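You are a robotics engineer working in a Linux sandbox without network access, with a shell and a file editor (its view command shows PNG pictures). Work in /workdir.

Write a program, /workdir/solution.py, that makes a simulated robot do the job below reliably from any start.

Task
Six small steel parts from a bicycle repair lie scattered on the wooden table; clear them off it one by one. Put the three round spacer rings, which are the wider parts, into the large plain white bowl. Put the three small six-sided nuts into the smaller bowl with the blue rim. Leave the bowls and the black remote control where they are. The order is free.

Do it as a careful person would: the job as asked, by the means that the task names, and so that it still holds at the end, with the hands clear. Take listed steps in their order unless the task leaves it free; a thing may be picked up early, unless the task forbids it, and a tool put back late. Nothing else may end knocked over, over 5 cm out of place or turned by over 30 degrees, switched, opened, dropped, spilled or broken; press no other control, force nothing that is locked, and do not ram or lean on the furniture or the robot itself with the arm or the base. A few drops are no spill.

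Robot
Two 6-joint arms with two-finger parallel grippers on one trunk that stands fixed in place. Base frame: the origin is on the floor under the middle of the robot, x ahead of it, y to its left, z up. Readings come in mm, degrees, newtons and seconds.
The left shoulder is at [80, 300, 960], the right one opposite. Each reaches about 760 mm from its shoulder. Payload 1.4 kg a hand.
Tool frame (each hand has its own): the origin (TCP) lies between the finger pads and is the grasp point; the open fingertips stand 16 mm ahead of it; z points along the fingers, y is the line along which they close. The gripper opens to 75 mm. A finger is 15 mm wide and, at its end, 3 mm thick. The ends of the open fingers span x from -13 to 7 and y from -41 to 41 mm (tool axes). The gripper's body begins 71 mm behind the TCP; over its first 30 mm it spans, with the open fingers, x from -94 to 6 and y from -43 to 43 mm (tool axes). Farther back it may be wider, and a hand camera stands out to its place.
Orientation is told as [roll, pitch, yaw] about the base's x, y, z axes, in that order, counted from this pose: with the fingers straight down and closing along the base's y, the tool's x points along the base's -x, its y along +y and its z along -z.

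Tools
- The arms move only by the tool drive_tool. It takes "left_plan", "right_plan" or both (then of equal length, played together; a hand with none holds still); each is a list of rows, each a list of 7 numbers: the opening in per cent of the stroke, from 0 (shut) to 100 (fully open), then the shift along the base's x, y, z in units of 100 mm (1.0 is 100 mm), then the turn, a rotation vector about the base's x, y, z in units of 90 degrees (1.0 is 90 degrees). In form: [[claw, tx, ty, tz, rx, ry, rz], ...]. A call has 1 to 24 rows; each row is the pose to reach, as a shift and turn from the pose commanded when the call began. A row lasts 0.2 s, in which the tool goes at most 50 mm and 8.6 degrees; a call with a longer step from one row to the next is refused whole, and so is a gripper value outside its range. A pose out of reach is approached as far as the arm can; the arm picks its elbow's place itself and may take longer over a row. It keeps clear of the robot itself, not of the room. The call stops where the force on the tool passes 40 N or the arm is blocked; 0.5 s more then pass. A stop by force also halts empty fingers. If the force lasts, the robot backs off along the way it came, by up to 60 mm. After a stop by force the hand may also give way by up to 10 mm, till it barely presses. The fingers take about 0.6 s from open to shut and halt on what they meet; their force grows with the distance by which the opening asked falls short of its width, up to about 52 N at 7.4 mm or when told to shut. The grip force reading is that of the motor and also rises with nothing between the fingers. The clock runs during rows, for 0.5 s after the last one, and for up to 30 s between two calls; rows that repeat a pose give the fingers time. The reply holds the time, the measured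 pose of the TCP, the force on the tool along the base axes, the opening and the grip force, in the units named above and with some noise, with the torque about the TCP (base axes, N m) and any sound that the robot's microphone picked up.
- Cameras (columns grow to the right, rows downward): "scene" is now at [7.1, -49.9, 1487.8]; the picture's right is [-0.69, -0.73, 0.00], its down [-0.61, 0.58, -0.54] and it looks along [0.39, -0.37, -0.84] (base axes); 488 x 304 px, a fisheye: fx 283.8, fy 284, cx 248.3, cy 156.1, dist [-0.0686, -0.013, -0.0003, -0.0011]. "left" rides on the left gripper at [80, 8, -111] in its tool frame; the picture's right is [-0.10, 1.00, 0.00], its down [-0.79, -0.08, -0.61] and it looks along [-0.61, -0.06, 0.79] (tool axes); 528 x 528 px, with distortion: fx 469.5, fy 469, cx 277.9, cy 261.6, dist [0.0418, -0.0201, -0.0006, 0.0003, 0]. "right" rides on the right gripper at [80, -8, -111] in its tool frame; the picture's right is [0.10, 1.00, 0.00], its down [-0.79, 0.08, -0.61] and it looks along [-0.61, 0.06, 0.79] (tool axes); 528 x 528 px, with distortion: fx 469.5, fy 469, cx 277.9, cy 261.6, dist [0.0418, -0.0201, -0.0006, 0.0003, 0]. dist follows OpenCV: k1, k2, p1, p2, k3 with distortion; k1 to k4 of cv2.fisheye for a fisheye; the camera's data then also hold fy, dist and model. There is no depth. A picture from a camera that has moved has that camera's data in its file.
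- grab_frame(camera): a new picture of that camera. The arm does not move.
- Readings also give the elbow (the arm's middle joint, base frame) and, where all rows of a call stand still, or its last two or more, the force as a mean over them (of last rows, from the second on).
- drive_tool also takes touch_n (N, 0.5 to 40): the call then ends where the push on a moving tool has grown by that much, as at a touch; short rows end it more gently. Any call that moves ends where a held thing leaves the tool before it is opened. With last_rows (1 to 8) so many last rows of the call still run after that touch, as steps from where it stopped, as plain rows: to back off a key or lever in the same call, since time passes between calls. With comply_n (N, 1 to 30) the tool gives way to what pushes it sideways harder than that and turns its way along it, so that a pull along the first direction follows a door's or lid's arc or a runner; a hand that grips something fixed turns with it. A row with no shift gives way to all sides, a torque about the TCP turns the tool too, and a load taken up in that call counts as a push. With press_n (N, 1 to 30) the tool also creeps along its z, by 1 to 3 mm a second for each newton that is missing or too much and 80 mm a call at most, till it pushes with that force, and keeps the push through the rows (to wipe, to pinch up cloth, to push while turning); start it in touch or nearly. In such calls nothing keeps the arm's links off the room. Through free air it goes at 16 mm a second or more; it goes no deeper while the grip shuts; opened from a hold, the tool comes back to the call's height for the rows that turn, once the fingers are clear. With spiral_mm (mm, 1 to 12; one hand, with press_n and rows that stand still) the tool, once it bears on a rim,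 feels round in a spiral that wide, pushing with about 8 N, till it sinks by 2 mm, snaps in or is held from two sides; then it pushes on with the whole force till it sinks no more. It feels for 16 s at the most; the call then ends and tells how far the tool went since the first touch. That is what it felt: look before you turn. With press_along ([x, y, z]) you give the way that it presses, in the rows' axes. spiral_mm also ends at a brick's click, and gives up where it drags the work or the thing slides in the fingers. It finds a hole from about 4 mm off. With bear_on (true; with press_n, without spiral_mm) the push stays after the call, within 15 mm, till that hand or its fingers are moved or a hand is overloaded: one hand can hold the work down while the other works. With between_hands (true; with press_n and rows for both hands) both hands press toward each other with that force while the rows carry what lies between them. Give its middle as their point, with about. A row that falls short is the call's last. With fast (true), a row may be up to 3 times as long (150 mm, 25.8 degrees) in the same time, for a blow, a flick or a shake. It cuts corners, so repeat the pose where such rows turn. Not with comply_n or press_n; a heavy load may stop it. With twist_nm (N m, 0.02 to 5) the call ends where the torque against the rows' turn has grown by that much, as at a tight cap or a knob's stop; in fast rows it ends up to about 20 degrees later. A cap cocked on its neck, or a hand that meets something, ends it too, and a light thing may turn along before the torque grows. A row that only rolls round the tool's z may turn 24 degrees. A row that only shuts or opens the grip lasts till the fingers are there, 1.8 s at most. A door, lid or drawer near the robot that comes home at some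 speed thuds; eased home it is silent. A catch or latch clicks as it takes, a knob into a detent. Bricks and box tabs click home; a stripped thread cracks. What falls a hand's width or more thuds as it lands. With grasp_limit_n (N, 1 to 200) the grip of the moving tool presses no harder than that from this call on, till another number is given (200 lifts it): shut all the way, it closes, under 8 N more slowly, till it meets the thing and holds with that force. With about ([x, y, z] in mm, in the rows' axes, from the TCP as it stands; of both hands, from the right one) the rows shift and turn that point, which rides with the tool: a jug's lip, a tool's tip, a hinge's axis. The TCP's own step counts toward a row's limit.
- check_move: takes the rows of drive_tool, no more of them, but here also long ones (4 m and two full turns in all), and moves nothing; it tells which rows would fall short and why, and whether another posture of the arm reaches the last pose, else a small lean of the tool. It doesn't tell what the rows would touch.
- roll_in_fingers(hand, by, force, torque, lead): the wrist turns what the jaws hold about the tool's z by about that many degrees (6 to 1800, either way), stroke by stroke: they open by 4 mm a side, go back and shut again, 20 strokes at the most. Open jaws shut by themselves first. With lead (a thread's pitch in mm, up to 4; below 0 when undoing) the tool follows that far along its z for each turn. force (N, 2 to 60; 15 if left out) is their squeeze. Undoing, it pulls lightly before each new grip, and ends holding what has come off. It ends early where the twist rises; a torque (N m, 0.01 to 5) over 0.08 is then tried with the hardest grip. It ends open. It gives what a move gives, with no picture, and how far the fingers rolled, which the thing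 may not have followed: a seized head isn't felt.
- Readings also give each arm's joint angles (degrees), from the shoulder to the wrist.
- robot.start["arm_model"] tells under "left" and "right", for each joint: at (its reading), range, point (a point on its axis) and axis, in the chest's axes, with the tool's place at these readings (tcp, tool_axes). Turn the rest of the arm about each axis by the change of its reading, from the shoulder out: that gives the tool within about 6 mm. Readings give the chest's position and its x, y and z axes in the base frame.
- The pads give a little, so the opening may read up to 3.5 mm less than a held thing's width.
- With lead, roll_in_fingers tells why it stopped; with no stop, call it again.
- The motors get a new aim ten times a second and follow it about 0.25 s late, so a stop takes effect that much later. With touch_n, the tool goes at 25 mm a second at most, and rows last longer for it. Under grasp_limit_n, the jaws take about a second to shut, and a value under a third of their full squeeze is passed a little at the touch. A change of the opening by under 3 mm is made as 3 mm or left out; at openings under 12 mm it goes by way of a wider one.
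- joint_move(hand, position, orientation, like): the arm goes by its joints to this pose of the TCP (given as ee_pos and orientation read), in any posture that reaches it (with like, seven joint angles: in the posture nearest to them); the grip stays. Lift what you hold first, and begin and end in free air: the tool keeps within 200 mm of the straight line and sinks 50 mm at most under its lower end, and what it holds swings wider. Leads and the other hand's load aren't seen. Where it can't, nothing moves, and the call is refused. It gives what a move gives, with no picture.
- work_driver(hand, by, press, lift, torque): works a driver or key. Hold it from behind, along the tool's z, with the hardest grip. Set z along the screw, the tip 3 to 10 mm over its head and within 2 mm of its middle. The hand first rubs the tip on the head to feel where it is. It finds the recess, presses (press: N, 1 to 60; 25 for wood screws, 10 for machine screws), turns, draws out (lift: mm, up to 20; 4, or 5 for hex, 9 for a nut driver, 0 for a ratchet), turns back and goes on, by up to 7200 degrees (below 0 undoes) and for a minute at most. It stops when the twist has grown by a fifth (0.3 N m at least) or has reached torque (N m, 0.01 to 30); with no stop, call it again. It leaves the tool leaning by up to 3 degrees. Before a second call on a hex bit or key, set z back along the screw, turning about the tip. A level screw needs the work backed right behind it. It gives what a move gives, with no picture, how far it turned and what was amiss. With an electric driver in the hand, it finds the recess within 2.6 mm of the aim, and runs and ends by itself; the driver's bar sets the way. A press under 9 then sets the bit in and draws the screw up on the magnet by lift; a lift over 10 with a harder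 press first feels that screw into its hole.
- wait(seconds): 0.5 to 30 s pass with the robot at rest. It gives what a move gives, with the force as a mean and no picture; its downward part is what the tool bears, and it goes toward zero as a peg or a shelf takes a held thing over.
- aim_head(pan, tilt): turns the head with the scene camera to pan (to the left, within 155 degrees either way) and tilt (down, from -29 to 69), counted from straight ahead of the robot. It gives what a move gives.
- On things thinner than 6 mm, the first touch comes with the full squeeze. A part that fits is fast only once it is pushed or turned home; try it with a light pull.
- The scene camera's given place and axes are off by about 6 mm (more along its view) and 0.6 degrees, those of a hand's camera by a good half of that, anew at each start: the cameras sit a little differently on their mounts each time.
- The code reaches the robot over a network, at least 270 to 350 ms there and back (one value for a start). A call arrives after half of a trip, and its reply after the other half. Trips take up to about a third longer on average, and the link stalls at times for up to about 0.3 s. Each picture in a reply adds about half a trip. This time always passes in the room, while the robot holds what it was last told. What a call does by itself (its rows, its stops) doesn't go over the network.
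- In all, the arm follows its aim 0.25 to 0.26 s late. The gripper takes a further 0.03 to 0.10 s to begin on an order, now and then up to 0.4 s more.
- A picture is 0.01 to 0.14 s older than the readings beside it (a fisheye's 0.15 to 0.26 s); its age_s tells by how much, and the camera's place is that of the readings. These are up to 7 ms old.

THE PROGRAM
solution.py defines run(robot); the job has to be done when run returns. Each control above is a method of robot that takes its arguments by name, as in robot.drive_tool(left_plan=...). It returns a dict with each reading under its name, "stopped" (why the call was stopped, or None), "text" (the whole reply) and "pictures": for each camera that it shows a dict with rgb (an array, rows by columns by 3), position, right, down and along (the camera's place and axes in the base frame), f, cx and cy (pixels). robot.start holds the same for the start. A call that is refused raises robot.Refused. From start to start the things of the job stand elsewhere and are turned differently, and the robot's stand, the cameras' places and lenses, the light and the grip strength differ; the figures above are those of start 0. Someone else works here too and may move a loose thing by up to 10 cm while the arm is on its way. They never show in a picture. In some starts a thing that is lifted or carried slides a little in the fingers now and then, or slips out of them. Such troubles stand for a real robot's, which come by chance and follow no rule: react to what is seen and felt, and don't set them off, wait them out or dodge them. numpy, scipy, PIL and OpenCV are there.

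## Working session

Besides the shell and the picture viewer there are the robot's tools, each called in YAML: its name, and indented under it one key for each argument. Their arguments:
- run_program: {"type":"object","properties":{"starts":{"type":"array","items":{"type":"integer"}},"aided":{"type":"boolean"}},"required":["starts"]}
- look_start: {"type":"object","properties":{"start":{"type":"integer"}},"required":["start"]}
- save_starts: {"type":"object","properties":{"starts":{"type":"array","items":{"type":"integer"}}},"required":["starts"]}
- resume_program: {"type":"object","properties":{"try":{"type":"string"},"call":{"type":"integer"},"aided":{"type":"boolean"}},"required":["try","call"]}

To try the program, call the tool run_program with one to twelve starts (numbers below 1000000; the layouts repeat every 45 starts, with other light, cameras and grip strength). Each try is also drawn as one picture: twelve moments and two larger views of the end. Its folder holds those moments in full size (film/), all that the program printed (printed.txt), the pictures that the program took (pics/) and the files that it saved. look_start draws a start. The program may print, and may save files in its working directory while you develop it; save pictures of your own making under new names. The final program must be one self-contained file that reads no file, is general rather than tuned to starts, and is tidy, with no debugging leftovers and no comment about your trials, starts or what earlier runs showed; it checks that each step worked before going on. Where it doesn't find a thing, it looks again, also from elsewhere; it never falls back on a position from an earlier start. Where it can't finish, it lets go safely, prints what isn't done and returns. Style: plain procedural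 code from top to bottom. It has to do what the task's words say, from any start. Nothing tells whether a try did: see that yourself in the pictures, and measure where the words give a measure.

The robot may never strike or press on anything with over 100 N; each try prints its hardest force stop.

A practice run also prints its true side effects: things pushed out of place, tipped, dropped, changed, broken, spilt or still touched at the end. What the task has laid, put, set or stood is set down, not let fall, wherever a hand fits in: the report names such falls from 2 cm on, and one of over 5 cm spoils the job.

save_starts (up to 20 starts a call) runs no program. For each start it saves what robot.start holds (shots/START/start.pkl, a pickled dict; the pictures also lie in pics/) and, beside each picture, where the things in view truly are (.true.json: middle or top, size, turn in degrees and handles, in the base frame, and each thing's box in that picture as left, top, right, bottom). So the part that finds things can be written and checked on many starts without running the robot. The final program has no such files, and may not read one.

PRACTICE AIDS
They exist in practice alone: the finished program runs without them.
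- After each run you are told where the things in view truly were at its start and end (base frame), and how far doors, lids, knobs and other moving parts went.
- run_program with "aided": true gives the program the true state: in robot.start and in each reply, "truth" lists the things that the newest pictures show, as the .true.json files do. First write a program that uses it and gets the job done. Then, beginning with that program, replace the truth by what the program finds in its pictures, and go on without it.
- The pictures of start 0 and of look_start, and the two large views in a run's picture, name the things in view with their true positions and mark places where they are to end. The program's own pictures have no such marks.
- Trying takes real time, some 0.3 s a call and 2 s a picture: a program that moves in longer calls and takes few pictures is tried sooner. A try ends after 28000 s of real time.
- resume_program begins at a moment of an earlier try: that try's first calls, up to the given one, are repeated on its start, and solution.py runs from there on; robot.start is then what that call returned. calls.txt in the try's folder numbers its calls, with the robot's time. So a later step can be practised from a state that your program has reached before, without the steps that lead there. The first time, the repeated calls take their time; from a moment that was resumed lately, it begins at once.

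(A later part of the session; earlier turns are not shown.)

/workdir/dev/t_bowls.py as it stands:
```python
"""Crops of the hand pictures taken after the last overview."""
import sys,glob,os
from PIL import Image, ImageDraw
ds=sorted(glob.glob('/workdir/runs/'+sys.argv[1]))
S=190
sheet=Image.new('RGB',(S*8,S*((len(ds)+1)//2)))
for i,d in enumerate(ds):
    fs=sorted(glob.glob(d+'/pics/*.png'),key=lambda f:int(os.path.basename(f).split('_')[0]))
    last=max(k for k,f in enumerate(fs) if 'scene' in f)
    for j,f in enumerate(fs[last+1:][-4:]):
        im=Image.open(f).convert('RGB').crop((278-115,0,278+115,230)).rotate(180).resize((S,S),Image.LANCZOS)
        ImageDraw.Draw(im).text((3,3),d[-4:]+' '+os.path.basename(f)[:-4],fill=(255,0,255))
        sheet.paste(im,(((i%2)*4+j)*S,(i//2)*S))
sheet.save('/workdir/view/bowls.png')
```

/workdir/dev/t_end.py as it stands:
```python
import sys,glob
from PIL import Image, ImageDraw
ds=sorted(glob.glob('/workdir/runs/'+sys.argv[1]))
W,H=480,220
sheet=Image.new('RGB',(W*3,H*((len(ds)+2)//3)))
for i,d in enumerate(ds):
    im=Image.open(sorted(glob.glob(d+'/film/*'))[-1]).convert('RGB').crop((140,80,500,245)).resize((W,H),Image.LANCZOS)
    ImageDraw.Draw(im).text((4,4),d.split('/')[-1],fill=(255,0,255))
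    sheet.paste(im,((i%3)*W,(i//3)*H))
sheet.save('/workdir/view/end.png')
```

run_program:
  starts: [3048,3049,3050,3051,3052,3053,3054,3055,3056,3069,3070,3071]

```text
start 3048: the program ran to its end; ended at 432 s after 234 calls; force stops 0; side effects: none; picture: runs/046_start3048/film.png
truly, at the start (base frame, mm): stem spacer middle [478.0, 271.0, 765.0], turned 1.0 degrees; cereal bowl middle [704.0, 259.0, 796.0], turned 98.0 degrees; stem spacer middle [479.0, 104.0, 765.0], turned 120.0 degrees; stem spacer middle [499.0, 29.0, 765.0], turned 73.0 degrees; axle nut middle [627.0, -175.0, 764.0], turned -92.0 degrees; prep bowl middle [645.0, -47.0, 786.0], turned -44.0 degrees; axle nut middle [533.0, -20.0, 764.0], turned 4.0 degrees; axle nut middle [455.0, -21.0, 764.0], turned 25.0 degrees
truly, at the end (base frame, mm): cereal bowl middle [701.0, 258.0, 796.0], turned 101.0 degrees; stem spacer middle [690.0, 256.0, 782.0], turned 106.0 degrees; axle nut middle [659.0, -52.0, 779.0], turned -82.0 degrees; prep bowl middle [645.0, -52.0, 786.0], turned -50.0 degrees; axle nut middle [658.0, -49.0, 771.0], turned -22.0 degrees
truly, parts that move: remote channel button slides from 0 (shut) to 4 (open) mm: -0 at the start, -0 to -0 on the way, -0 at the end; remote power button slides from 0 (shut) to 4 (open) mm: -0 at the start, -0 to -0 on the way, -0 at the end
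The rings are in the white bowl.
The nuts are in the blue bowl.

start 3049: the program ran to its end; ended at 442 s after 240 calls; force stops 0; side effects: none; picture: runs/046_start3049/film.png
truly, at the start (base frame, mm): stem spacer middle [622.0, 229.0, 765.0], turned 8.0 degrees; cereal bowl middle [699.0, 65.0, 796.0], turned -84.0 degrees; stem spacer middle [440.0, -4.0, 765.0], turned -145.0 degrees; stem spacer middle [534.0, 79.0, 765.0], turned 82.0 degrees; axle nut middle [647.0, -267.0, 764.0], turned -156.0 degrees; prep bowl middle [680.0, -161.0, 786.0], turned 3.0 degrees; axle nut middle [504.0, -62.0, 764.0], turned -117.0 degrees; axle nut middle [527.0, -273.0, 764.0], turned 57.0 degrees
truly, at the end (base frame, mm): cereal bowl middle [698.0, 66.0, 796.0], turned -82.0 degrees; prep bowl middle [680.0, -162.0, 786.0], turned 2.0 degrees; axle nut middle [697.0, -159.0, 771.0], turned -152.0 degrees
truly, parts that move: remote channel button slides from 0 (shut) to 4 (open) mm: -0 at the start, -0 to -0 on the way, -0 at the end; remote power button slides from 0 (shut) to 4 (open) mm: -0 at the start, -0 to -0 on the way, -0 at the end
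The rings are in the white bowl.
The nuts are in the blue bowl.

start 3050: the program ran to its end; ended at 406 s after 216 calls; force stops 0; side effects: none; picture: runs/046_start3050/film.png
truly, at the start (base frame, mm): stem spacer middle [537.0, 361.0, 765.0], turned 118.0 degrees; cereal bowl middle [607.0, 202.0, 796.0], turned 179.0 degrees; stem spacer middle [445.0, 212.0, 765.0], turned -145.0 degrees; stem spacer middle [455.0, 95.0, 765.0], turned 123.0 degrees; axle nut middle [610.0, -152.0, 764.0], turned 30.0 degrees; prep bowl middle [646.0, -17.0, 786.0], turned 89.0 degrees; axle nut middle [565.0, 88.0, 764.0], turned -62.0 degrees; axle nut middle [506.0, -3.0, 764.0], turned -144.0 degrees
truly, at the end (base frame, mm): stem spacer middle [594.0, 187.0, 778.0], turned 111.0 degrees; cereal bowl middle [607.0, 202.0, 796.0], turned 179.0 degrees; stem spacer middle [623.0, 202.0, 772.0], turned -132.0 degrees; stem spacer middle [591.0, 216.0, 772.0], turned 143.0 degrees; axle nut middle [641.0, -19.0, 777.0], turned 137.0 degrees; prep bowl middle [646.0, -17.0, 786.0], turned 89.0 degrees; axle nut middle [657.0, -3.0, 779.0], turned -59.0 degrees; axle nut middle [660.0, -11.0, 771.0], turned -125.0 degrees
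truly, parts that move: remote channel button slides from 0 (shut) to 4 (open) mm: -0 at the start, -0 to -0 on the way, -0 at the end; remote power button slides from 0 (shut) to 4 (open) mm: -0 at the start, -0 to -0 on the way, -0 at the end
The rings are in the white bowl.
The nuts are in the blue bowl.

start 3051: the program ran to its end; ended at 429 s after 228 calls; force stops 0; side effects: none; picture: runs/046_start3051/film.png
truly, at the start (base frame, mm): stem spacer middle [304.0, 287.0, 765.0], turned 175.0 degrees; cereal bowl middle [548.0, 59.0, 796.0], turned -67.0 degrees; stem spacer middle [355.0, 159.0, 765.0], turned 64.0 degrees; stem spacer middle [351.0, -41.0, 765.0], turned 76.0 degrees; prep bowl middle [464.0, -190.0, 786.0], turned -22.0 degrees; axle nut middle [267.0, -218.0, 764.0], turned -96.0 degrees; axle nut middle [315.0, -328.0, 764.0], turned 128.0 degrees
truly, at the end (base frame, mm): stem spacer middle [569.0, 57.0, 772.0], turned 153.0 degrees; cereal bowl middle [548.0, 59.0, 796.0], turned -67.0 degrees; stem spacer middle [535.0, 40.0, 777.0], turned 69.0 degrees; stem spacer middle [534.0, 72.0, 772.0], turned 93.0 degrees; axle nut middle [464.0, -209.0, 777.0], turned 13.0 degrees; prep bowl middle [464.0, -190.0, 786.0], turned -22.0 degrees; axle nut middle [472.0, -189.0, 771.0], turned -135.0 degrees; axle nut middle [452.0, -183.0, 771.0], turned 147.0 degrees
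truly, parts that move: remote channel button slides from 0 (shut) to 4 (open) mm: -0 at the start, -0 to -0 on the way, -0 at the end; remote power button slides from 0 (shut) to 4 (open) mm: -0 at the start, -0 to -0 on the way, -0 at the end
The rings are in the white bowl.
The nuts are in the blue bowl.

start 3052: the program ran to its end; ended at 413 s after 220 calls; force stops 0; side effects: none; picture: runs/046_start3052/film.png
truly, at the start (base frame, mm): stem spacer middle [459.0, 317.0, 765.0], turned 23.0 degrees; cereal bowl middle [552.0, 134.0, 796.0], turned 120.0 degrees; stem spacer middle [407.0, 168.0, 765.0], turned -55.0 degrees; stem spacer middle [410.0, 53.0, 765.0], turned -125.0 degrees; axle nut middle [537.0, -208.0, 764.0], turned 11.0 degrees; prep bowl middle [517.0, -119.0, 786.0], turned -102.0 degrees; axle nut middle [292.0, -215.0, 764.0], turned -136.0 degrees; axle nut middle [291.0, -265.0, 764.0], turned 65.0 degrees
truly, at the end (base frame, mm): stem spacer middle [537.0, 118.0, 777.0], turned 5.0 degrees; cereal bowl middle [552.0, 134.0, 796.0], turned 120.0 degrees; stem spacer middle [568.0, 131.0, 772.0], turned -53.0 degrees; stem spacer middle [535.0, 147.0, 772.0], turned -110.0 degrees; axle nut middle [511.0, -130.0, 775.0], turned 117.0 degrees; prep bowl middle [517.0, -119.0, 786.0], turned -102.0 degrees; axle nut middle [514.0, -108.0, 775.0], turned 172.0 degrees; axle nut middle [528.0, -119.0, 771.0], turned 36.0 degrees
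truly, parts that move: remote power button slides from 0 (shut) to 4 (open) mm: -0 at the start, -0 to -0 on the way, -0 at the end; remote channel button slides from 0 (shut) to 4 (open) mm: -0 at the start, -0 to -0 on the way, -0 at the end
The rings are in the white bowl.
The nuts are in the blue bowl.

start 3053: the program ran to its end; ended at 400 s after 212 calls; force stops 0; side effects: none; picture: runs/046_start3053/film.png
truly, at the start (base frame, mm): stem spacer middle [556.0, 93.0, 765.0], turned -16.0 degrees; cereal bowl middle [601.0, -124.0, 796.0], turned -122.0 degrees; stem spacer middle [430.0, -44.0, 765.0], turned -154.0 degrees; stem spacer middle [538.0, -265.0, 765.0], turned 73.0 degrees; prep bowl middle [706.0, -373.0, 786.0], turned -125.0 degrees; axle nut middle [484.0, -371.0, 764.0], turned -117.0 degrees; axle nut middle [420.0, -400.0, 764.0], turned 51.0 degrees
truly, at the end (base frame, mm): stem spacer middle [599.0, -140.0, 778.0], turned -41.0 degrees; cereal bowl middle [601.0, -124.0, 796.0], turned -122.0 degrees; stem spacer middle [621.0, -122.0, 772.0], turned -159.0 degrees; stem spacer middle [589.0, -110.0, 772.0], turned 93.0 degrees; axle nut middle [708.0, -374.0, 779.0], turned 140.0 degrees; prep bowl middle [706.0, -373.0, 786.0], turned -123.0 degrees
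truly, parts that move: remote power button slides from 0 (shut) to 4 (open) mm: -0 at the start, -0 to -0 on the way, -0 at the end; remote channel button slides from 0 (shut) to 4 (open) mm: -0 at the start, -0 to -0 on the way, -0 at the end
The rings are in the white bowl.
The nuts are in the blue bowl.

start 3054: the program ran to its end; ended at 416 s after 224 calls; force stops 0; side effects: none; picture: runs/046_start3054/film.png
truly, at the start (base frame, mm): stem spacer middle [349.0, 210.0, 765.0], turned -62.0 degrees; cereal bowl middle [580.0, 26.0, 796.0], turned -96.0 degrees; stem spacer middle [414.0, 136.0, 765.0], turned -18.0 degrees; stem spacer middle [457.0, -165.0, 765.0], turned 12.0 degrees; axle nut middle [491.0, -259.0, 764.0], turned -116.0 degrees; prep bowl middle [578.0, -162.0, 786.0], turned 149.0 degrees; axle nut middle [440.0, -13.0, 764.0], turned 19.0 degrees
truly, at the end (base frame, mm): cereal bowl middle [580.0, 26.0, 796.0], turned -96.0 degrees; stem spacer middle [567.0, 41.0, 772.0], turned -20.0 degrees; stem spacer middle [575.0, 6.0, 778.0], turned 21.0 degrees; prep bowl middle [578.0, -162.0, 786.0], turned 149.0 degrees; axle nut middle [587.0, -161.0, 771.0], turned -13.0 degrees; axle nut middle [575.0, -173.0, 776.0], turned 58.0 degrees
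truly, parts that move: remote channel button slides from 0 (shut) to 4 (open) mm: -0 at the start, -0 to -0 on the way, -0 at the end; remote power button slides from 0 (shut) to 4 (open) mm: -0 at the start, -0 to -0 on the way, -0 at the end
The rings are in the white bowl.
The nuts are in the blue bowl.

start 3055: the program ran to its end; ended at 425 s after 227 calls; force stops 0; side effects: none; picture: runs/046_start3055/film.png
truly, at the start (base frame, mm): stem spacer middle [517.0, 136.0, 765.0], turned -15.0 degrees; cereal bowl middle [480.0, -26.0, 796.0], turned -10.0 degrees; stem spacer middle [290.0, 195.0, 765.0], turned -22.0 degrees; stem spacer middle [339.0, -177.0, 765.0], turned 78.0 degrees; axle nut middle [527.0, -179.0, 764.0], turned -111.0 degrees; prep bowl middle [438.0, -212.0, 786.0], turned -9.0 degrees; axle nut middle [344.0, -227.0, 764.0], turned -130.0 degrees; axle nut middle [264.0, -261.0, 764.0], turned 121.0 degrees
truly, at the end (base frame, mm): stem spacer middle [467.0, -43.0, 777.0], turned -46.0 degrees; cereal bowl middle [480.0, -26.0, 796.0], turned -10.0 degrees; stem spacer middle [496.0, -22.0, 772.0], turned -74.0 degrees; stem spacer middle [463.0, -15.0, 772.0], turned 130.0 degrees; axle nut middle [434.0, -221.0, 776.0], turned -153.0 degrees; prep bowl middle [438.0, -212.0, 786.0], turned -9.0 degrees; axle nut middle [427.0, -209.0, 771.0], turned -157.0 degrees; axle nut middle [451.0, -210.0, 771.0], turned 44.0 degrees
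truly, parts that move: remote power button slides from 0 (shut) to 4 (open) mm: -0 at the start, -0 to -0 on the way, -0 at the end; remote channel button slides from 0 (shut) to 4 (open) mm: -0 at the start, -0 to -0 on the way, -0 at the end
The rings are in the white bowl.
The nuts are in the blue bowl.

start 3056: the program ran to its end; ended at 487 s after 259 calls; force stops 0; side effects: none; picture: runs/046_start3056/film.png
truly, at the start (base frame, mm): stem spacer middle [339.0, 121.0, 765.0], turned 144.0 degrees; cereal bowl middle [514.0, 6.0, 796.0], turned -69.0 degrees; stem spacer middle [317.0, 13.0, 765.0], turned -74.0 degrees; stem spacer middle [340.0, -137.0, 765.0], turned 137.0 degrees; axle nut middle [414.0, -193.0, 764.0], turned 85.0 degrees; prep bowl middle [532.0, -166.0, 786.0], turned 92.0 degrees; axle nut middle [428.0, -266.0, 764.0], turned -163.0 degrees; axle nut middle [273.0, -313.0, 764.0], turned -24.0 degrees
truly, at the end (base frame, mm): stem spacer middle [500.0, 18.0, 772.0], turned 147.0 degrees; cereal bowl middle [514.0, 6.0, 796.0], turned -69.0 degrees; stem spacer middle [531.0, 2.0, 772.0], turned -54.0 degrees; stem spacer middle [497.0, -10.0, 778.0], turned 160.0 degrees; prep bowl middle [532.0, -166.0, 786.0], turned 92.0 degrees; axle nut middle [532.0, -166.0, 779.0], turned 156.0 degrees; axle nut middle [543.0, -168.0, 771.0], turned 44.0 degrees
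truly, parts that move: remote channel button slides from 0 (shut) to 4 (open) mm: -0 at the start, -0 to -0 on the way, -0 at the end; remote power button slides from 0 (shut) to 4 (open) mm: -0 at the start, -0 to -0 on the way, -0 at the end
The rings are in the white bowl.
The nuts are in the blue bowl.

start 3069: the program ran to its end; ended at 435 s after 236 calls; force stops 0; side effects: axle nut was let fall 2 cm into its place; picture: runs/046_start3069/film.png
truly, at the start (base frame, mm): stem spacer middle [438.0, 197.0, 765.0], turned 105.0 degrees; cereal bowl middle [673.0, 107.0, 796.0], turned 3.0 degrees; stem spacer middle [540.0, 46.0, 765.0], turned 142.0 degrees; stem spacer middle [408.0, -95.0, 765.0], turned 91.0 degrees; axle nut middle [651.0, -243.0, 764.0], turned 140.0 degrees; prep bowl middle [708.0, -61.0, 786.0], turned -86.0 degrees; axle nut middle [525.0, -33.0, 764.0], turned -56.0 degrees; axle nut middle [495.0, -362.0, 764.0], turned 72.0 degrees
truly, at the end (base frame, mm): cereal bowl middle [673.0, 107.0, 796.0], turned 3.0 degrees; axle nut middle [710.0, -60.0, 779.0], turned 180.0 degrees; prep bowl middle [708.0, -61.0, 786.0], turned -85.0 degrees; axle nut middle [724.0, -60.0, 771.0], turned -40.0 degrees
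truly, parts that move: remote power button slides from 0 (shut) to 4 (open) mm: -0 at the start, -0 to -0 on the way, -0 at the end; remote channel button slides from 0 (shut) to 4 (open) mm: -0 at the start, -0 to -0 on the way, -0 at the end
The rings are in the white bowl.
The nuts are in the blue bowl.

start 3070: the program ran to its end; ended at 412 s after 216 calls; force stops 0; side effects: stem spacer was let fall 2 cm into its place; picture: runs/046_start3070/film.png
truly, at the start (base frame, mm): stem spacer middle [712.0, 241.0, 765.0], turned 57.0 degrees; cereal bowl middle [692.0, 43.0, 796.0], turned -10.0 degrees; stem spacer middle [491.0, 77.0, 765.0], turned 132.0 degrees; stem spacer middle [502.0, -5.0, 765.0], turned -39.0 degrees; prep bowl middle [649.0, -161.0, 786.0], turned -161.0 degrees; axle nut middle [574.0, -284.0, 764.0], turned -156.0 degrees; axle nut middle [475.0, -335.0, 764.0], turned 61.0 degrees
truly, at the end (base frame, mm): stem spacer middle [692.0, 46.0, 782.0], turned 38.0 degrees; cereal bowl middle [692.0, 43.0, 796.0], turned -9.0 degrees; axle nut middle [644.0, -157.0, 777.0], turned -108.0 degrees; prep bowl middle [649.0, -161.0, 786.0], turned -161.0 degrees; axle nut middle [664.0, -165.0, 771.0], turned 116.0 degrees
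truly, parts that move: remote power button slides from 0 (shut) to 4 (open) mm: -0 at the start, -0 to -0 on the way, -0 at the end; remote channel button slides from 0 (shut) to 4 (open) mm: -0 at the start, -0 to -0 on the way, -0 at the end
The rings are in the white bowl.
The nuts are in the blue bowl.

start 3071: the program ran to its end; ended at 442 s after 225 calls; force stops 0; side effects: none; picture: runs/046_start3071/film.png
truly, at the start (base frame, mm): stem spacer middle [610.0, 177.0, 765.0], turned -59.0 degrees; cereal bowl middle [707.0, -30.0, 796.0], turned 31.0 degrees; stem spacer middle [479.0, -113.0, 765.0], turned 96.0 degrees; stem spacer middle [470.0, -180.0, 765.0], turned -84.0 degrees; axle nut middle [466.0, -315.0, 764.0], turned 98.0 degrees; prep bowl middle [745.0, -246.0, 786.0], turned 38.0 degrees; axle nut middle [540.0, -96.0, 764.0], turned -138.0 degrees; axle nut middle [480.0, -383.0, 764.0], turned -119.0 degrees
truly, at the end (base frame, mm): stem spacer middle [726.0, -41.0, 792.0], turned -72.0 degrees; cereal bowl middle [705.0, -30.0, 796.0], turned 33.0 degrees; prep bowl middle [745.0, -244.0, 786.0], turned 42.0 degrees; axle nut middle [769.0, -245.0, 781.0], turned -152.0 degrees
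truly, parts that move: remote channel button slides from 0 (shut) to 4 (open) mm: -0 at the start, -0 to -0 on the way, -0 at the end; remote power button slides from 0 (shut) to 4 (open) mm: -0 at the start, -0 to -0 on the way, -0 at the end
The rings are in the white bowl.
The nuts are in the blue bowl.
```

```bash
cd /workdir; python3 dev/t_end.py "046_*"; python3 dev/t_bowls.py "046_*"
```

```text
(no output)
```

View /workdir/view/end.png

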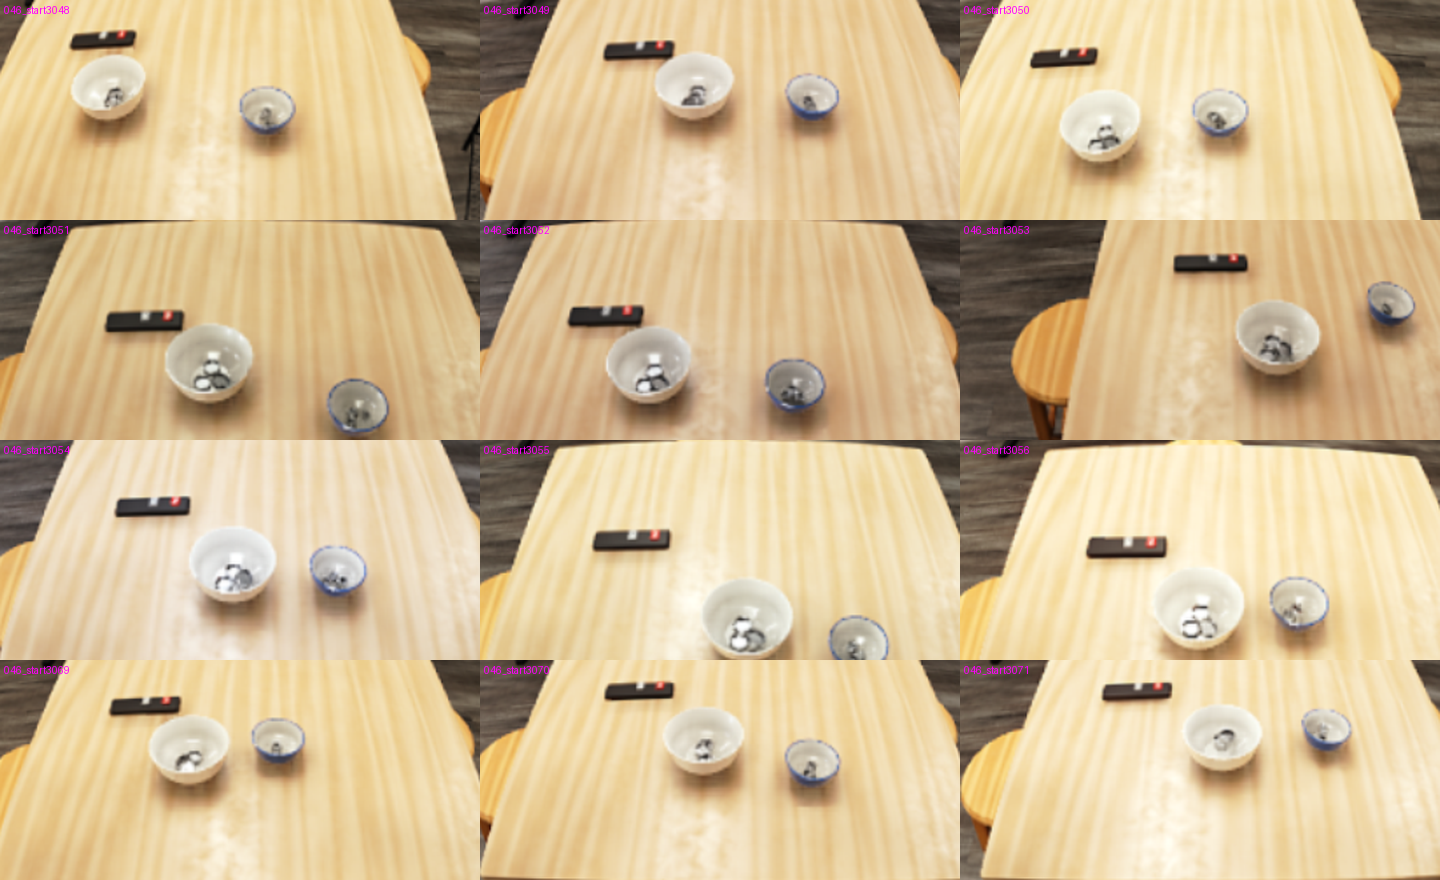

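View /workdir/view/bowls.png

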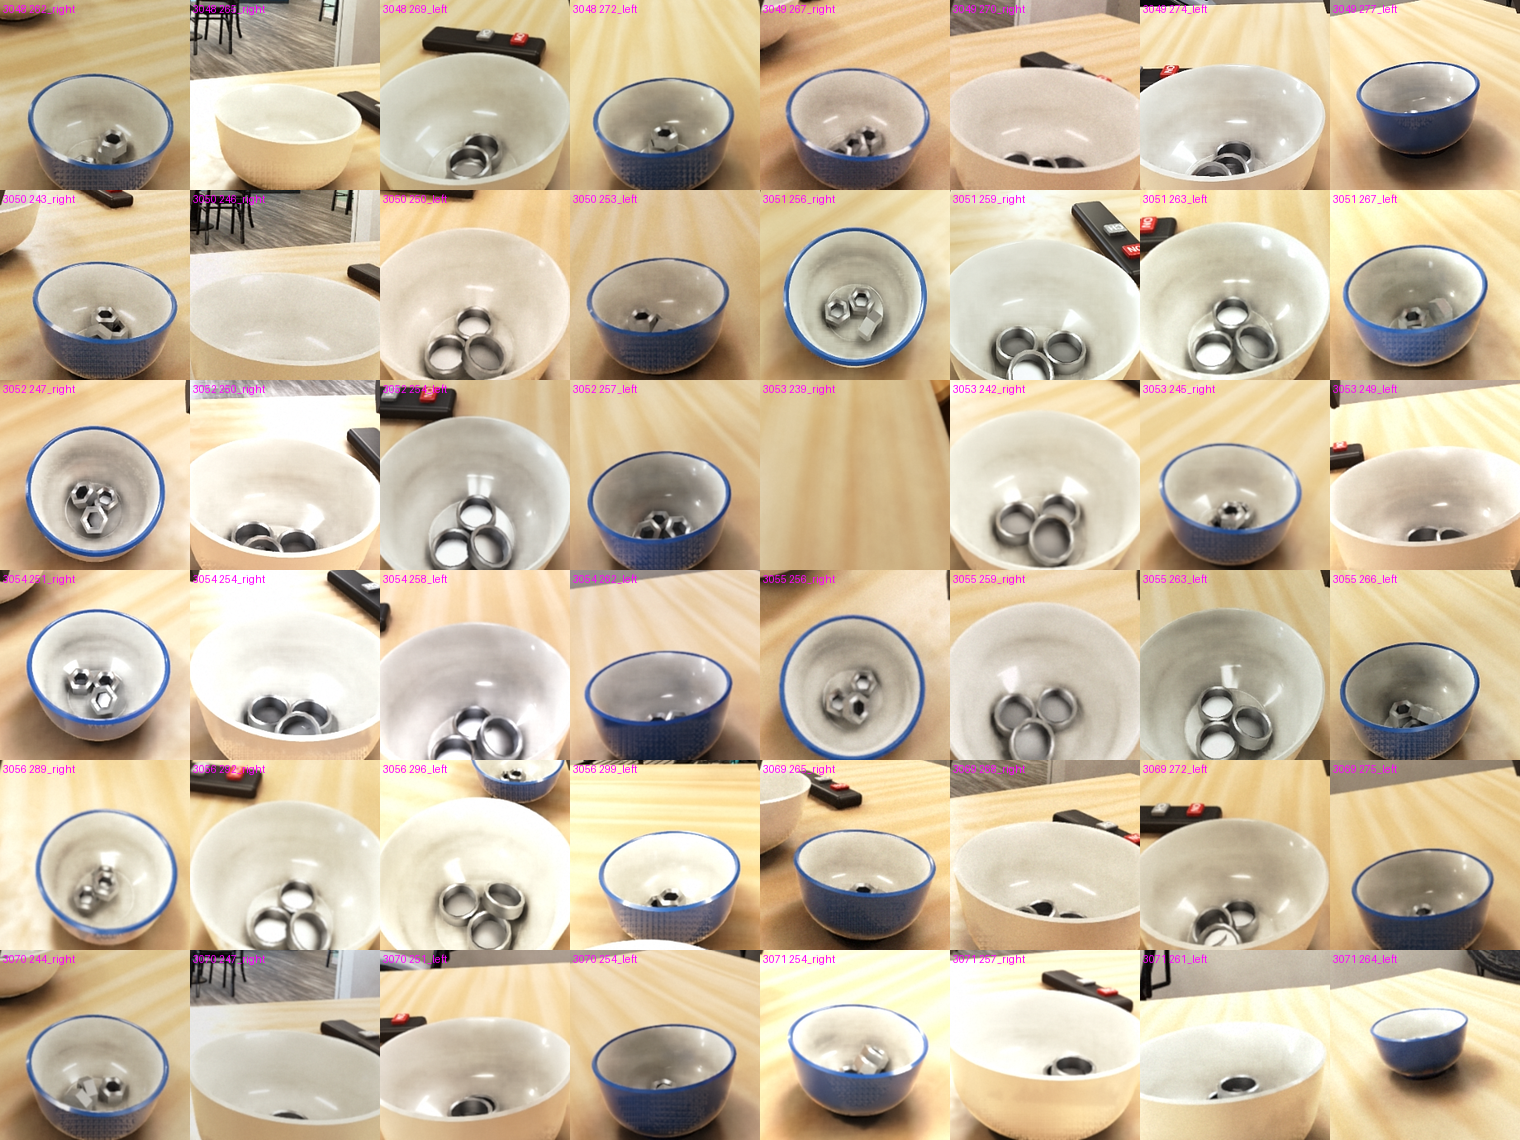

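run_program:
  starts: [3072,3073,3074,3075,3076,3077,3078,3079,3080,3081,3082,3083]

```text
start 3072: the program ran to its end; ended at 468 s after 243 calls; force stops 0; side effects: axle nut was let fall 3 cm into its place; axle nut was let fall 3 cm into its place; axle nut was let fall 3 cm into its place; picture: runs/047_start3072/film.png
truly, at the start (base frame, mm): stem spacer middle [581.0, 130.0, 765.0], turned 63.0 degrees; cereal bowl middle [732.0, 40.0, 796.0], turned 29.0 degrees; stem spacer middle [458.0, 27.0, 765.0], turned -125.0 degrees; stem spacer middle [479.0, -130.0, 765.0], turned 128.0 degrees; axle nut middle [591.0, -295.0, 764.0], turned 77.0 degrees; prep bowl middle [774.0, -203.0, 786.0], turned 97.0 degrees; axle nut middle [562.0, -169.0, 764.0], turned -166.0 degrees; axle nut middle [479.0, -234.0, 764.0], turned 129.0 degrees
truly, at the end (base frame, mm): cereal bowl middle [728.0, 41.0, 796.0], turned 28.0 degrees; prep bowl middle [774.0, -203.0, 786.0], turned 97.0 degrees
truly, parts that move: remote power button slides from 0 (shut) to 4 (open) mm: -0 at the start, -0 to -0 on the way, -0 at the end; remote channel button slides from 0 (shut) to 4 (open) mm: -0 at the start, -0 to -0 on the way, -0 at the end
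The rings are in the white bowl.
The nuts are in the blue bowl.

start 3073: the program ran to its end; ended at 469 s after 240 calls; force stops 0; side effects: none; picture: runs/047_start3073/film.png
truly, at the start (base frame, mm): stem spacer middle [553.0, 300.0, 765.0], turned -130.0 degrees; cereal bowl middle [691.0, 162.0, 796.0], turned -78.0 degrees; stem spacer middle [514.0, 162.0, 765.0], turned -129.0 degrees; stem spacer middle [545.0, 89.0, 765.0], turned 92.0 degrees; axle nut middle [502.0, -130.0, 764.0], turned 65.0 degrees; prep bowl middle [649.0, -53.0, 786.0], turned -51.0 degrees; axle nut middle [431.0, -63.0, 764.0], turned 75.0 degrees; axle nut middle [542.0, -276.0, 764.0], turned 154.0 degrees
truly, at the end (base frame, mm): stem spacer middle [698.0, 163.0, 782.0], turned -135.0 degrees; cereal bowl middle [691.0, 162.0, 796.0], turned -78.0 degrees; axle nut middle [647.0, -52.0, 775.0], turned 61.0 degrees; prep bowl middle [648.0, -56.0, 786.0], turned -53.0 degrees; axle nut middle [665.0, -58.0, 771.0], turned 26.0 degrees
truly, parts that move: remote channel button slides from 0 (shut) to 4 (open) mm: -0 at the start, -0 to -0 on the way, -0 at the end; remote power button slides from 0 (shut) to 4 (open) mm: -0 at the start, -0 to -0 on the way, -0 at the end
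The rings are in the white bowl.
The nuts are in the blue bowl.

start 3074: the program ran to its end; ended at 421 s after 227 calls; force stops 0; side effects: none; picture: runs/047_start3074/film.png
truly, at the start (base frame, mm): stem spacer middle [474.0, 114.0, 765.0], turned -147.0 degrees; cereal bowl middle [612.0, 26.0, 796.0], turned -75.0 degrees; stem spacer middle [294.0, 90.0, 765.0], turned 178.0 degrees; stem spacer middle [311.0, -103.0, 765.0], turned 39.0 degrees; axle nut middle [362.0, -162.0, 764.0], turned -2.0 degrees; prep bowl middle [479.0, -203.0, 786.0], turned -19.0 degrees; axle nut middle [383.0, -128.0, 764.0], turned -178.0 degrees; axle nut middle [435.0, -333.0, 764.0], turned 163.0 degrees
truly, at the end (base frame, mm): stem spacer middle [615.0, 12.0, 782.0], turned -146.0 degrees; cereal bowl middle [612.0, 26.0, 796.0], turned -76.0 degrees; axle nut middle [488.0, -202.0, 771.0], turned -15.0 degrees; prep bowl middle [479.0, -203.0, 786.0], turned -19.0 degrees; axle nut middle [472.0, -214.0, 771.0], turned 165.0 degrees
truly, parts that move: remote power button slides from 0 (shut) to 4 (open) mm: -0 at the start, -0 to -0 on the way, -0 at the end; remote channel button slides from 0 (shut) to 4 (open) mm: -0 at the start, -0 to -0 on the way, -0 at the end
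The rings are in the white bowl.
The nuts are in the blue bowl.

start 3075: the program ran to its end; ended at 474 s after 253 calls; force stops 0; side effects: stem spacer was let fall 3 cm into its place; stem spacer was let fall 3 cm into its place; picture: runs/047_start3075/film.png
truly, at the start (base frame, mm): stem spacer middle [574.0, 57.0, 765.0], turned 169.0 degrees; cereal bowl middle [741.0, -11.0, 796.0], turned -36.0 degrees; stem spacer middle [470.0, 46.0, 765.0], turned -169.0 degrees; stem spacer middle [553.0, -158.0, 765.0], turned -80.0 degrees; axle nut middle [652.0, -363.0, 764.0], turned -47.0 degrees; prep bowl middle [673.0, -236.0, 786.0], turned -41.0 degrees; axle nut middle [483.0, -302.0, 764.0], turned -97.0 degrees; axle nut middle [607.0, -354.0, 764.0], turned 3.0 degrees
truly, at the end (base frame, mm): cereal bowl middle [738.0, -13.0, 796.0], turned -39.0 degrees; stem spacer middle [751.0, 1.0, 772.0], turned 159.0 degrees; stem spacer middle [755.0, -27.0, 777.0], turned -117.0 degrees; prep bowl middle [669.0, -237.0, 786.0], turned -41.0 degrees
truly, parts that move: remote power button slides from 0 (shut) to 4 (open) mm: -0 at the start, -0 to -0 on the way, -0 at the end; remote channel button slides from 0 (shut) to 4 (open) mm: -0 at the start, -0 to -0 on the way, -0 at the end
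The rings are in the white bowl.
The nuts are in the blue bowl.

start 3076: the program ran to its end; ended at 439 s after 232 calls; force stops 0; side effects: none; picture: runs/047_start3076/film.png
truly, at the start (base frame, mm): stem spacer middle [617.0, 162.0, 765.0], turned 25.0 degrees; cereal bowl middle [677.0, 40.0, 796.0], turned -175.0 degrees; stem spacer middle [487.0, 56.0, 765.0], turned -90.0 degrees; stem spacer middle [467.0, -12.0, 765.0], turned -99.0 degrees; axle nut middle [633.0, -296.0, 764.0], turned 84.0 degrees; prep bowl middle [708.0, -194.0, 786.0], turned 50.0 degrees; axle nut middle [485.0, -79.0, 764.0], turned 142.0 degrees; axle nut middle [463.0, -223.0, 764.0], turned 62.0 degrees
truly, at the end (base frame, mm): stem spacer middle [677.0, 45.0, 782.0], turned 42.0 degrees; cereal bowl middle [677.0, 39.0, 796.0], turned -176.0 degrees; prep bowl middle [708.0, -192.0, 786.0], turned 52.0 degrees
truly, parts that move: remote power button slides from 0 (shut) to 4 (open) mm: -0 at the start, -0 to -0 on the way, -0 at the end; remote channel button slides from 0 (shut) to 4 (open) mm: -0 at the start, -0 to -0 on the way, -0 at the end
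The rings are in the white bowl.
The nuts are in the blue bowl.

start 3077: the program ran to its end; ended at 435 s after 224 calls; force stops 0; side effects: none; picture: runs/047_start3077/film.png
truly, at the start (base frame, mm): stem spacer middle [404.0, 172.0, 765.0], turned -89.0 degrees; cereal bowl middle [565.0, -25.0, 796.0], turned 1.0 degrees; stem spacer middle [450.0, 90.0, 765.0], turned -82.0 degrees; stem spacer middle [369.0, -72.0, 765.0], turned 107.0 degrees; axle nut middle [563.0, -291.0, 764.0], turned 23.0 degrees; prep bowl middle [479.0, -197.0, 786.0], turned -87.0 degrees; axle nut middle [385.0, -207.0, 764.0], turned -114.0 degrees; axle nut middle [433.0, -282.0, 764.0], turned 41.0 degrees
truly, at the end (base frame, mm): stem spacer middle [556.0, -13.0, 772.0], turned -96.0 degrees; cereal bowl middle [565.0, -25.0, 796.0], turned 1.0 degrees; stem spacer middle [549.0, -39.0, 778.0], turned -87.0 degrees; stem spacer middle [585.0, -22.0, 772.0], turned 89.0 degrees; axle nut middle [473.0, -211.0, 771.0], turned 28.0 degrees; prep bowl middle [479.0, -197.0, 786.0], turned -87.0 degrees; axle nut middle [489.0, -197.0, 771.0], turned -105.0 degrees; axle nut middle [467.0, -187.0, 771.0], turned -20.0 degrees
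truly, parts that move: remote power button slides from 0 (shut) to 4 (open) mm: -0 at the start, -0 to -0 on the way, -0 at the end; remote channel button slides from 0 (shut) to 4 (open) mm: -0 at the start, -0 to -0 on the way, -0 at the end
The rings are in the white bowl.
The nuts are in the blue bowl.

start 3078: the program ran to its end; ended at 488 s after 259 calls; force stops 0; side effects: axle nut was let fall 3 cm into its place; axle nut was let fall 3 cm into its place; axle nut was let fall 2 cm into its place; picture: runs/047_start3078/film.png
truly, at the start (base frame, mm): stem spacer middle [600.0, 357.0, 765.0], turned 136.0 degrees; cereal bowl middle [710.0, 217.0, 796.0], turned 93.0 degrees; stem spacer middle [498.0, 221.0, 765.0], turned -111.0 degrees; stem spacer middle [486.0, 127.0, 765.0], turned 126.0 degrees; prep bowl middle [768.0, 11.0, 786.0], turned 119.0 degrees
truly, at the end (base frame, mm): stem spacer middle [711.0, 225.0, 782.0], turned 116.0 degrees; cereal bowl middle [710.0, 217.0, 796.0], turned 93.0 degrees; prep bowl middle [766.0, 11.0, 786.0], turned 115.0 degrees; axle nut middle [770.0, 9.0, 771.0], turned 179.0 degrees
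truly, parts that move: remote channel button slides from 0 (shut) to 4 (open) mm: -0 at the start, -0 to -0 on the way, -0 at the end; remote power button slides from 0 (shut) to 4 (open) mm: -0 at the start, -0 to -0 on the way, -0 at the end
The rings are in the white bowl.
The nuts are in the blue bowl.

start 3079: the program ran to its end; ended at 435 s after 243 calls; force stops 0; side effects: axle nut was let fall 3 cm into its place; picture: runs/047_start3079/film.png
truly, at the start (base frame, mm): stem spacer middle [573.0, 269.0, 765.0], turned 20.0 degrees; cereal bowl middle [542.0, 125.0, 796.0], turned 175.0 degrees; stem spacer middle [488.0, 238.0, 765.0], turned 30.0 degrees; stem spacer middle [544.0, -52.0, 765.0], turned 124.0 degrees; axle nut middle [548.0, -246.0, 764.0], turned 83.0 degrees; prep bowl middle [772.0, -75.0, 786.0], turned -77.0 degrees; axle nut middle [495.0, -114.0, 764.0], turned -71.0 degrees; axle nut middle [608.0, -280.0, 764.0], turned -20.0 degrees
truly, at the end (base frame, mm): stem spacer middle [527.0, 108.0, 777.0], turned 19.0 degrees; cereal bowl middle [542.0, 125.0, 796.0], turned 175.0 degrees; stem spacer middle [558.0, 126.0, 772.0], turned 71.0 degrees; stem spacer middle [527.0, 139.0, 772.0], turned 141.0 degrees; prep bowl middle [772.0, -75.0, 786.0], turned -77.0 degrees
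truly, parts that move: remote power button slides from 0 (shut) to 4 (open) mm: -0 at the start, -0 to -0 on the way, -0 at the end; remote channel button slides from 0 (shut) to 4 (open) mm: -0 at the start, -0 to -0 on the way, -0 at the end
The rings are in the white bowl.
The nuts are in the blue bowl.

start 3080: the program ran to its end; ended at 466 s after 256 calls; force stops 0; side effects: none; picture: runs/047_start3080/film.png
truly, at the start (base frame, mm): stem spacer middle [574.0, 78.0, 765.0], turned -64.0 degrees; cereal bowl middle [616.0, -66.0, 796.0], turned 95.0 degrees; stem spacer middle [415.0, 41.0, 765.0], turned -139.0 degrees; stem spacer middle [417.0, -238.0, 765.0], turned 38.0 degrees; axle nut middle [597.0, -348.0, 764.0], turned 76.0 degrees; prep bowl middle [549.0, -244.0, 786.0], turned 141.0 degrees; axle nut middle [452.0, -335.0, 764.0], turned 7.0 degrees
truly, at the end (base frame, mm): stem spacer middle [601.0, -76.0, 777.0], turned -63.0 degrees; cereal bowl middle [616.0, -65.0, 796.0], turned 97.0 degrees; stem spacer middle [610.0, -44.0, 772.0], turned 26.0 degrees; axle nut middle [537.0, -254.0, 775.0], turned 117.0 degrees; prep bowl middle [549.0, -244.0, 786.0], turned 141.0 degrees; axle nut middle [558.0, -246.0, 771.0], turned 28.0 degrees; axle nut middle [539.0, -236.0, 771.0], turned -158.0 degrees
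truly, parts that move: remote power button slides from 0 (shut) to 4 (open) mm: -0 at the start, -0 to -0 on the way, -0 at the end; remote channel button slides from 0 (shut) to 4 (open) mm: -0 at the start, -0 to -0 on the way, -0 at the end
The rings are in the white bowl.
The nuts are in the blue bowl.

start 3081: the program ran to its end; ended at 416 s after 232 calls; force stops 0; side effects: stem spacer was let fall 2 cm into its place; picture: runs/047_start3081/film.png
truly, at the start (base frame, mm): stem spacer middle [420.0, 191.0, 765.0], turned -136.0 degrees; cereal bowl middle [633.0, 35.0, 796.0], turned 157.0 degrees; stem spacer middle [485.0, 91.0, 765.0], turned 49.0 degrees; stem spacer middle [347.0, -53.0, 765.0], turned 33.0 degrees; axle nut middle [381.0, -190.0, 764.0], turned -86.0 degrees; prep bowl middle [568.0, -159.0, 786.0], turned 122.0 degrees; axle nut middle [425.0, -181.0, 764.0], turned 57.0 degrees
truly, at the end (base frame, mm): stem spacer middle [621.0, 46.0, 772.0], turned -149.0 degrees; cereal bowl middle [633.0, 35.0, 796.0], turned 157.0 degrees; stem spacer middle [633.0, 17.0, 779.0], turned 46.0 degrees; axle nut middle [578.0, -159.0, 771.0], turned -85.0 degrees; prep bowl middle [568.0, -159.0, 786.0], turned 122.0 degrees; axle nut middle [561.0, -170.0, 775.0], turned 61.0 degrees
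truly, parts that move: remote channel button slides from 0 (shut) to 4 (open) mm: -0 at the start, -0 to -0 on the way, -0 at the end; remote power button slides from 0 (shut) to 4 (open) mm: -0 at the start, -0 to -0 on the way, -0 at the end
The rings are in the white bowl.
The nuts are in the blue bowl.

start 3082: the program ran to its end; ended at 472 s after 252 calls; force stops 0; side effects: none; picture: runs/047_start3082/film.png
truly, at the start (base frame, mm): stem spacer middle [560.0, 428.0, 765.0], turned 177.0 degrees; cereal bowl middle [614.0, 231.0, 796.0], turned -9.0 degrees; stem spacer middle [467.0, 195.0, 765.0], turned 142.0 degrees; stem spacer middle [400.0, 107.0, 765.0], turned 118.0 degrees; prep bowl middle [616.0, 4.0, 786.0], turned -108.0 degrees; axle nut middle [364.0, -140.0, 764.0], turned -14.0 degrees
truly, at the end (base frame, mm): cereal bowl middle [614.0, 231.0, 796.0], turned -9.0 degrees; stem spacer middle [602.0, 246.0, 772.0], turned 135.0 degrees; stem spacer middle [629.0, 231.0, 772.0], turned 141.0 degrees; axle nut middle [619.0, -12.0, 775.0], turned 23.0 degrees; prep bowl middle [616.0, 3.0, 786.0], turned -110.0 degrees; axle nut middle [606.0, 10.0, 771.0], turned 125.0 degrees; axle nut middle [628.0, 2.0, 771.0], turned 27.0 degrees
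truly, parts that move: remote channel button slides from 0 (shut) to 4 (open) mm: -0 at the start, -0 to -0 on the way, -0 at the end; remote power button slides from 0 (shut) to 4 (open) mm: -0 at the start, -0 to -0 on the way, -0 at the end
The rings are in the white bowl.
The nuts are in the blue bowl.

start 3083: the program ran to its end; ended at 408 s after 218 calls; force stops 0; side effects: none; picture: runs/047_start3083/film.png
truly, at the start (base frame, mm): stem spacer middle [432.0, 251.0, 765.0], turned -26.0 degrees; cereal bowl middle [675.0, 101.0, 796.0], turned 24.0 degrees; stem spacer middle [461.0, 107.0, 765.0], turned -65.0 degrees; stem spacer middle [499.0, 31.0, 765.0], turned 7.0 degrees; axle nut middle [501.0, -279.0, 764.0], turned -59.0 degrees; prep bowl middle [568.0, -87.0, 786.0], turned -74.0 degrees; axle nut middle [451.0, -162.0, 764.0], turned -156.0 degrees; axle nut middle [397.0, -165.0, 764.0], turned 114.0 degrees
truly, at the end (base frame, mm): stem spacer middle [696.0, 96.0, 772.0], turned -33.0 degrees; cereal bowl middle [675.0, 101.0, 796.0], turned 24.0 degrees; stem spacer middle [665.0, 95.0, 772.0], turned -34.0 degrees; stem spacer middle [667.0, 100.0, 782.0], turned 28.0 degrees; prep bowl middle [568.0, -87.0, 786.0], turned -74.0 degrees
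truly, parts that move: remote power button slides from 0 (shut) to 4 (open) mm: -0 at the start, -0 to -0 on the way, -0 at the end; remote channel button slides from 0 (shut) to 4 (open) mm: -0 at the start, -0 to -0 on the way, -0 at the end
The rings are in the white bowl.
The nuts are in the blue bowl.
```

```bash
cd /workdir; python3 dev/t_end.py "047_*"; python3 dev/t_bowls.py "047_*"; cmp solution.py dev/final_046.py && echo final in place; for d in runs/046_* runs/047_*; do echo -n "${d##*start}:$(grep -c aim_head $d/calls.txt) "; done
```

```text
final in place
3048:2 3049:2 3050:2 3051:2 3052:2 3053:2 3054:2 3055:2 3056:3 3069:2 3070:2 3071:2 3072:3 3073:3 3074:2 3075:3 3076:2 3077:2 3078:3 3079:2 3080:3 3081:3 3082:2 3083:2 
```

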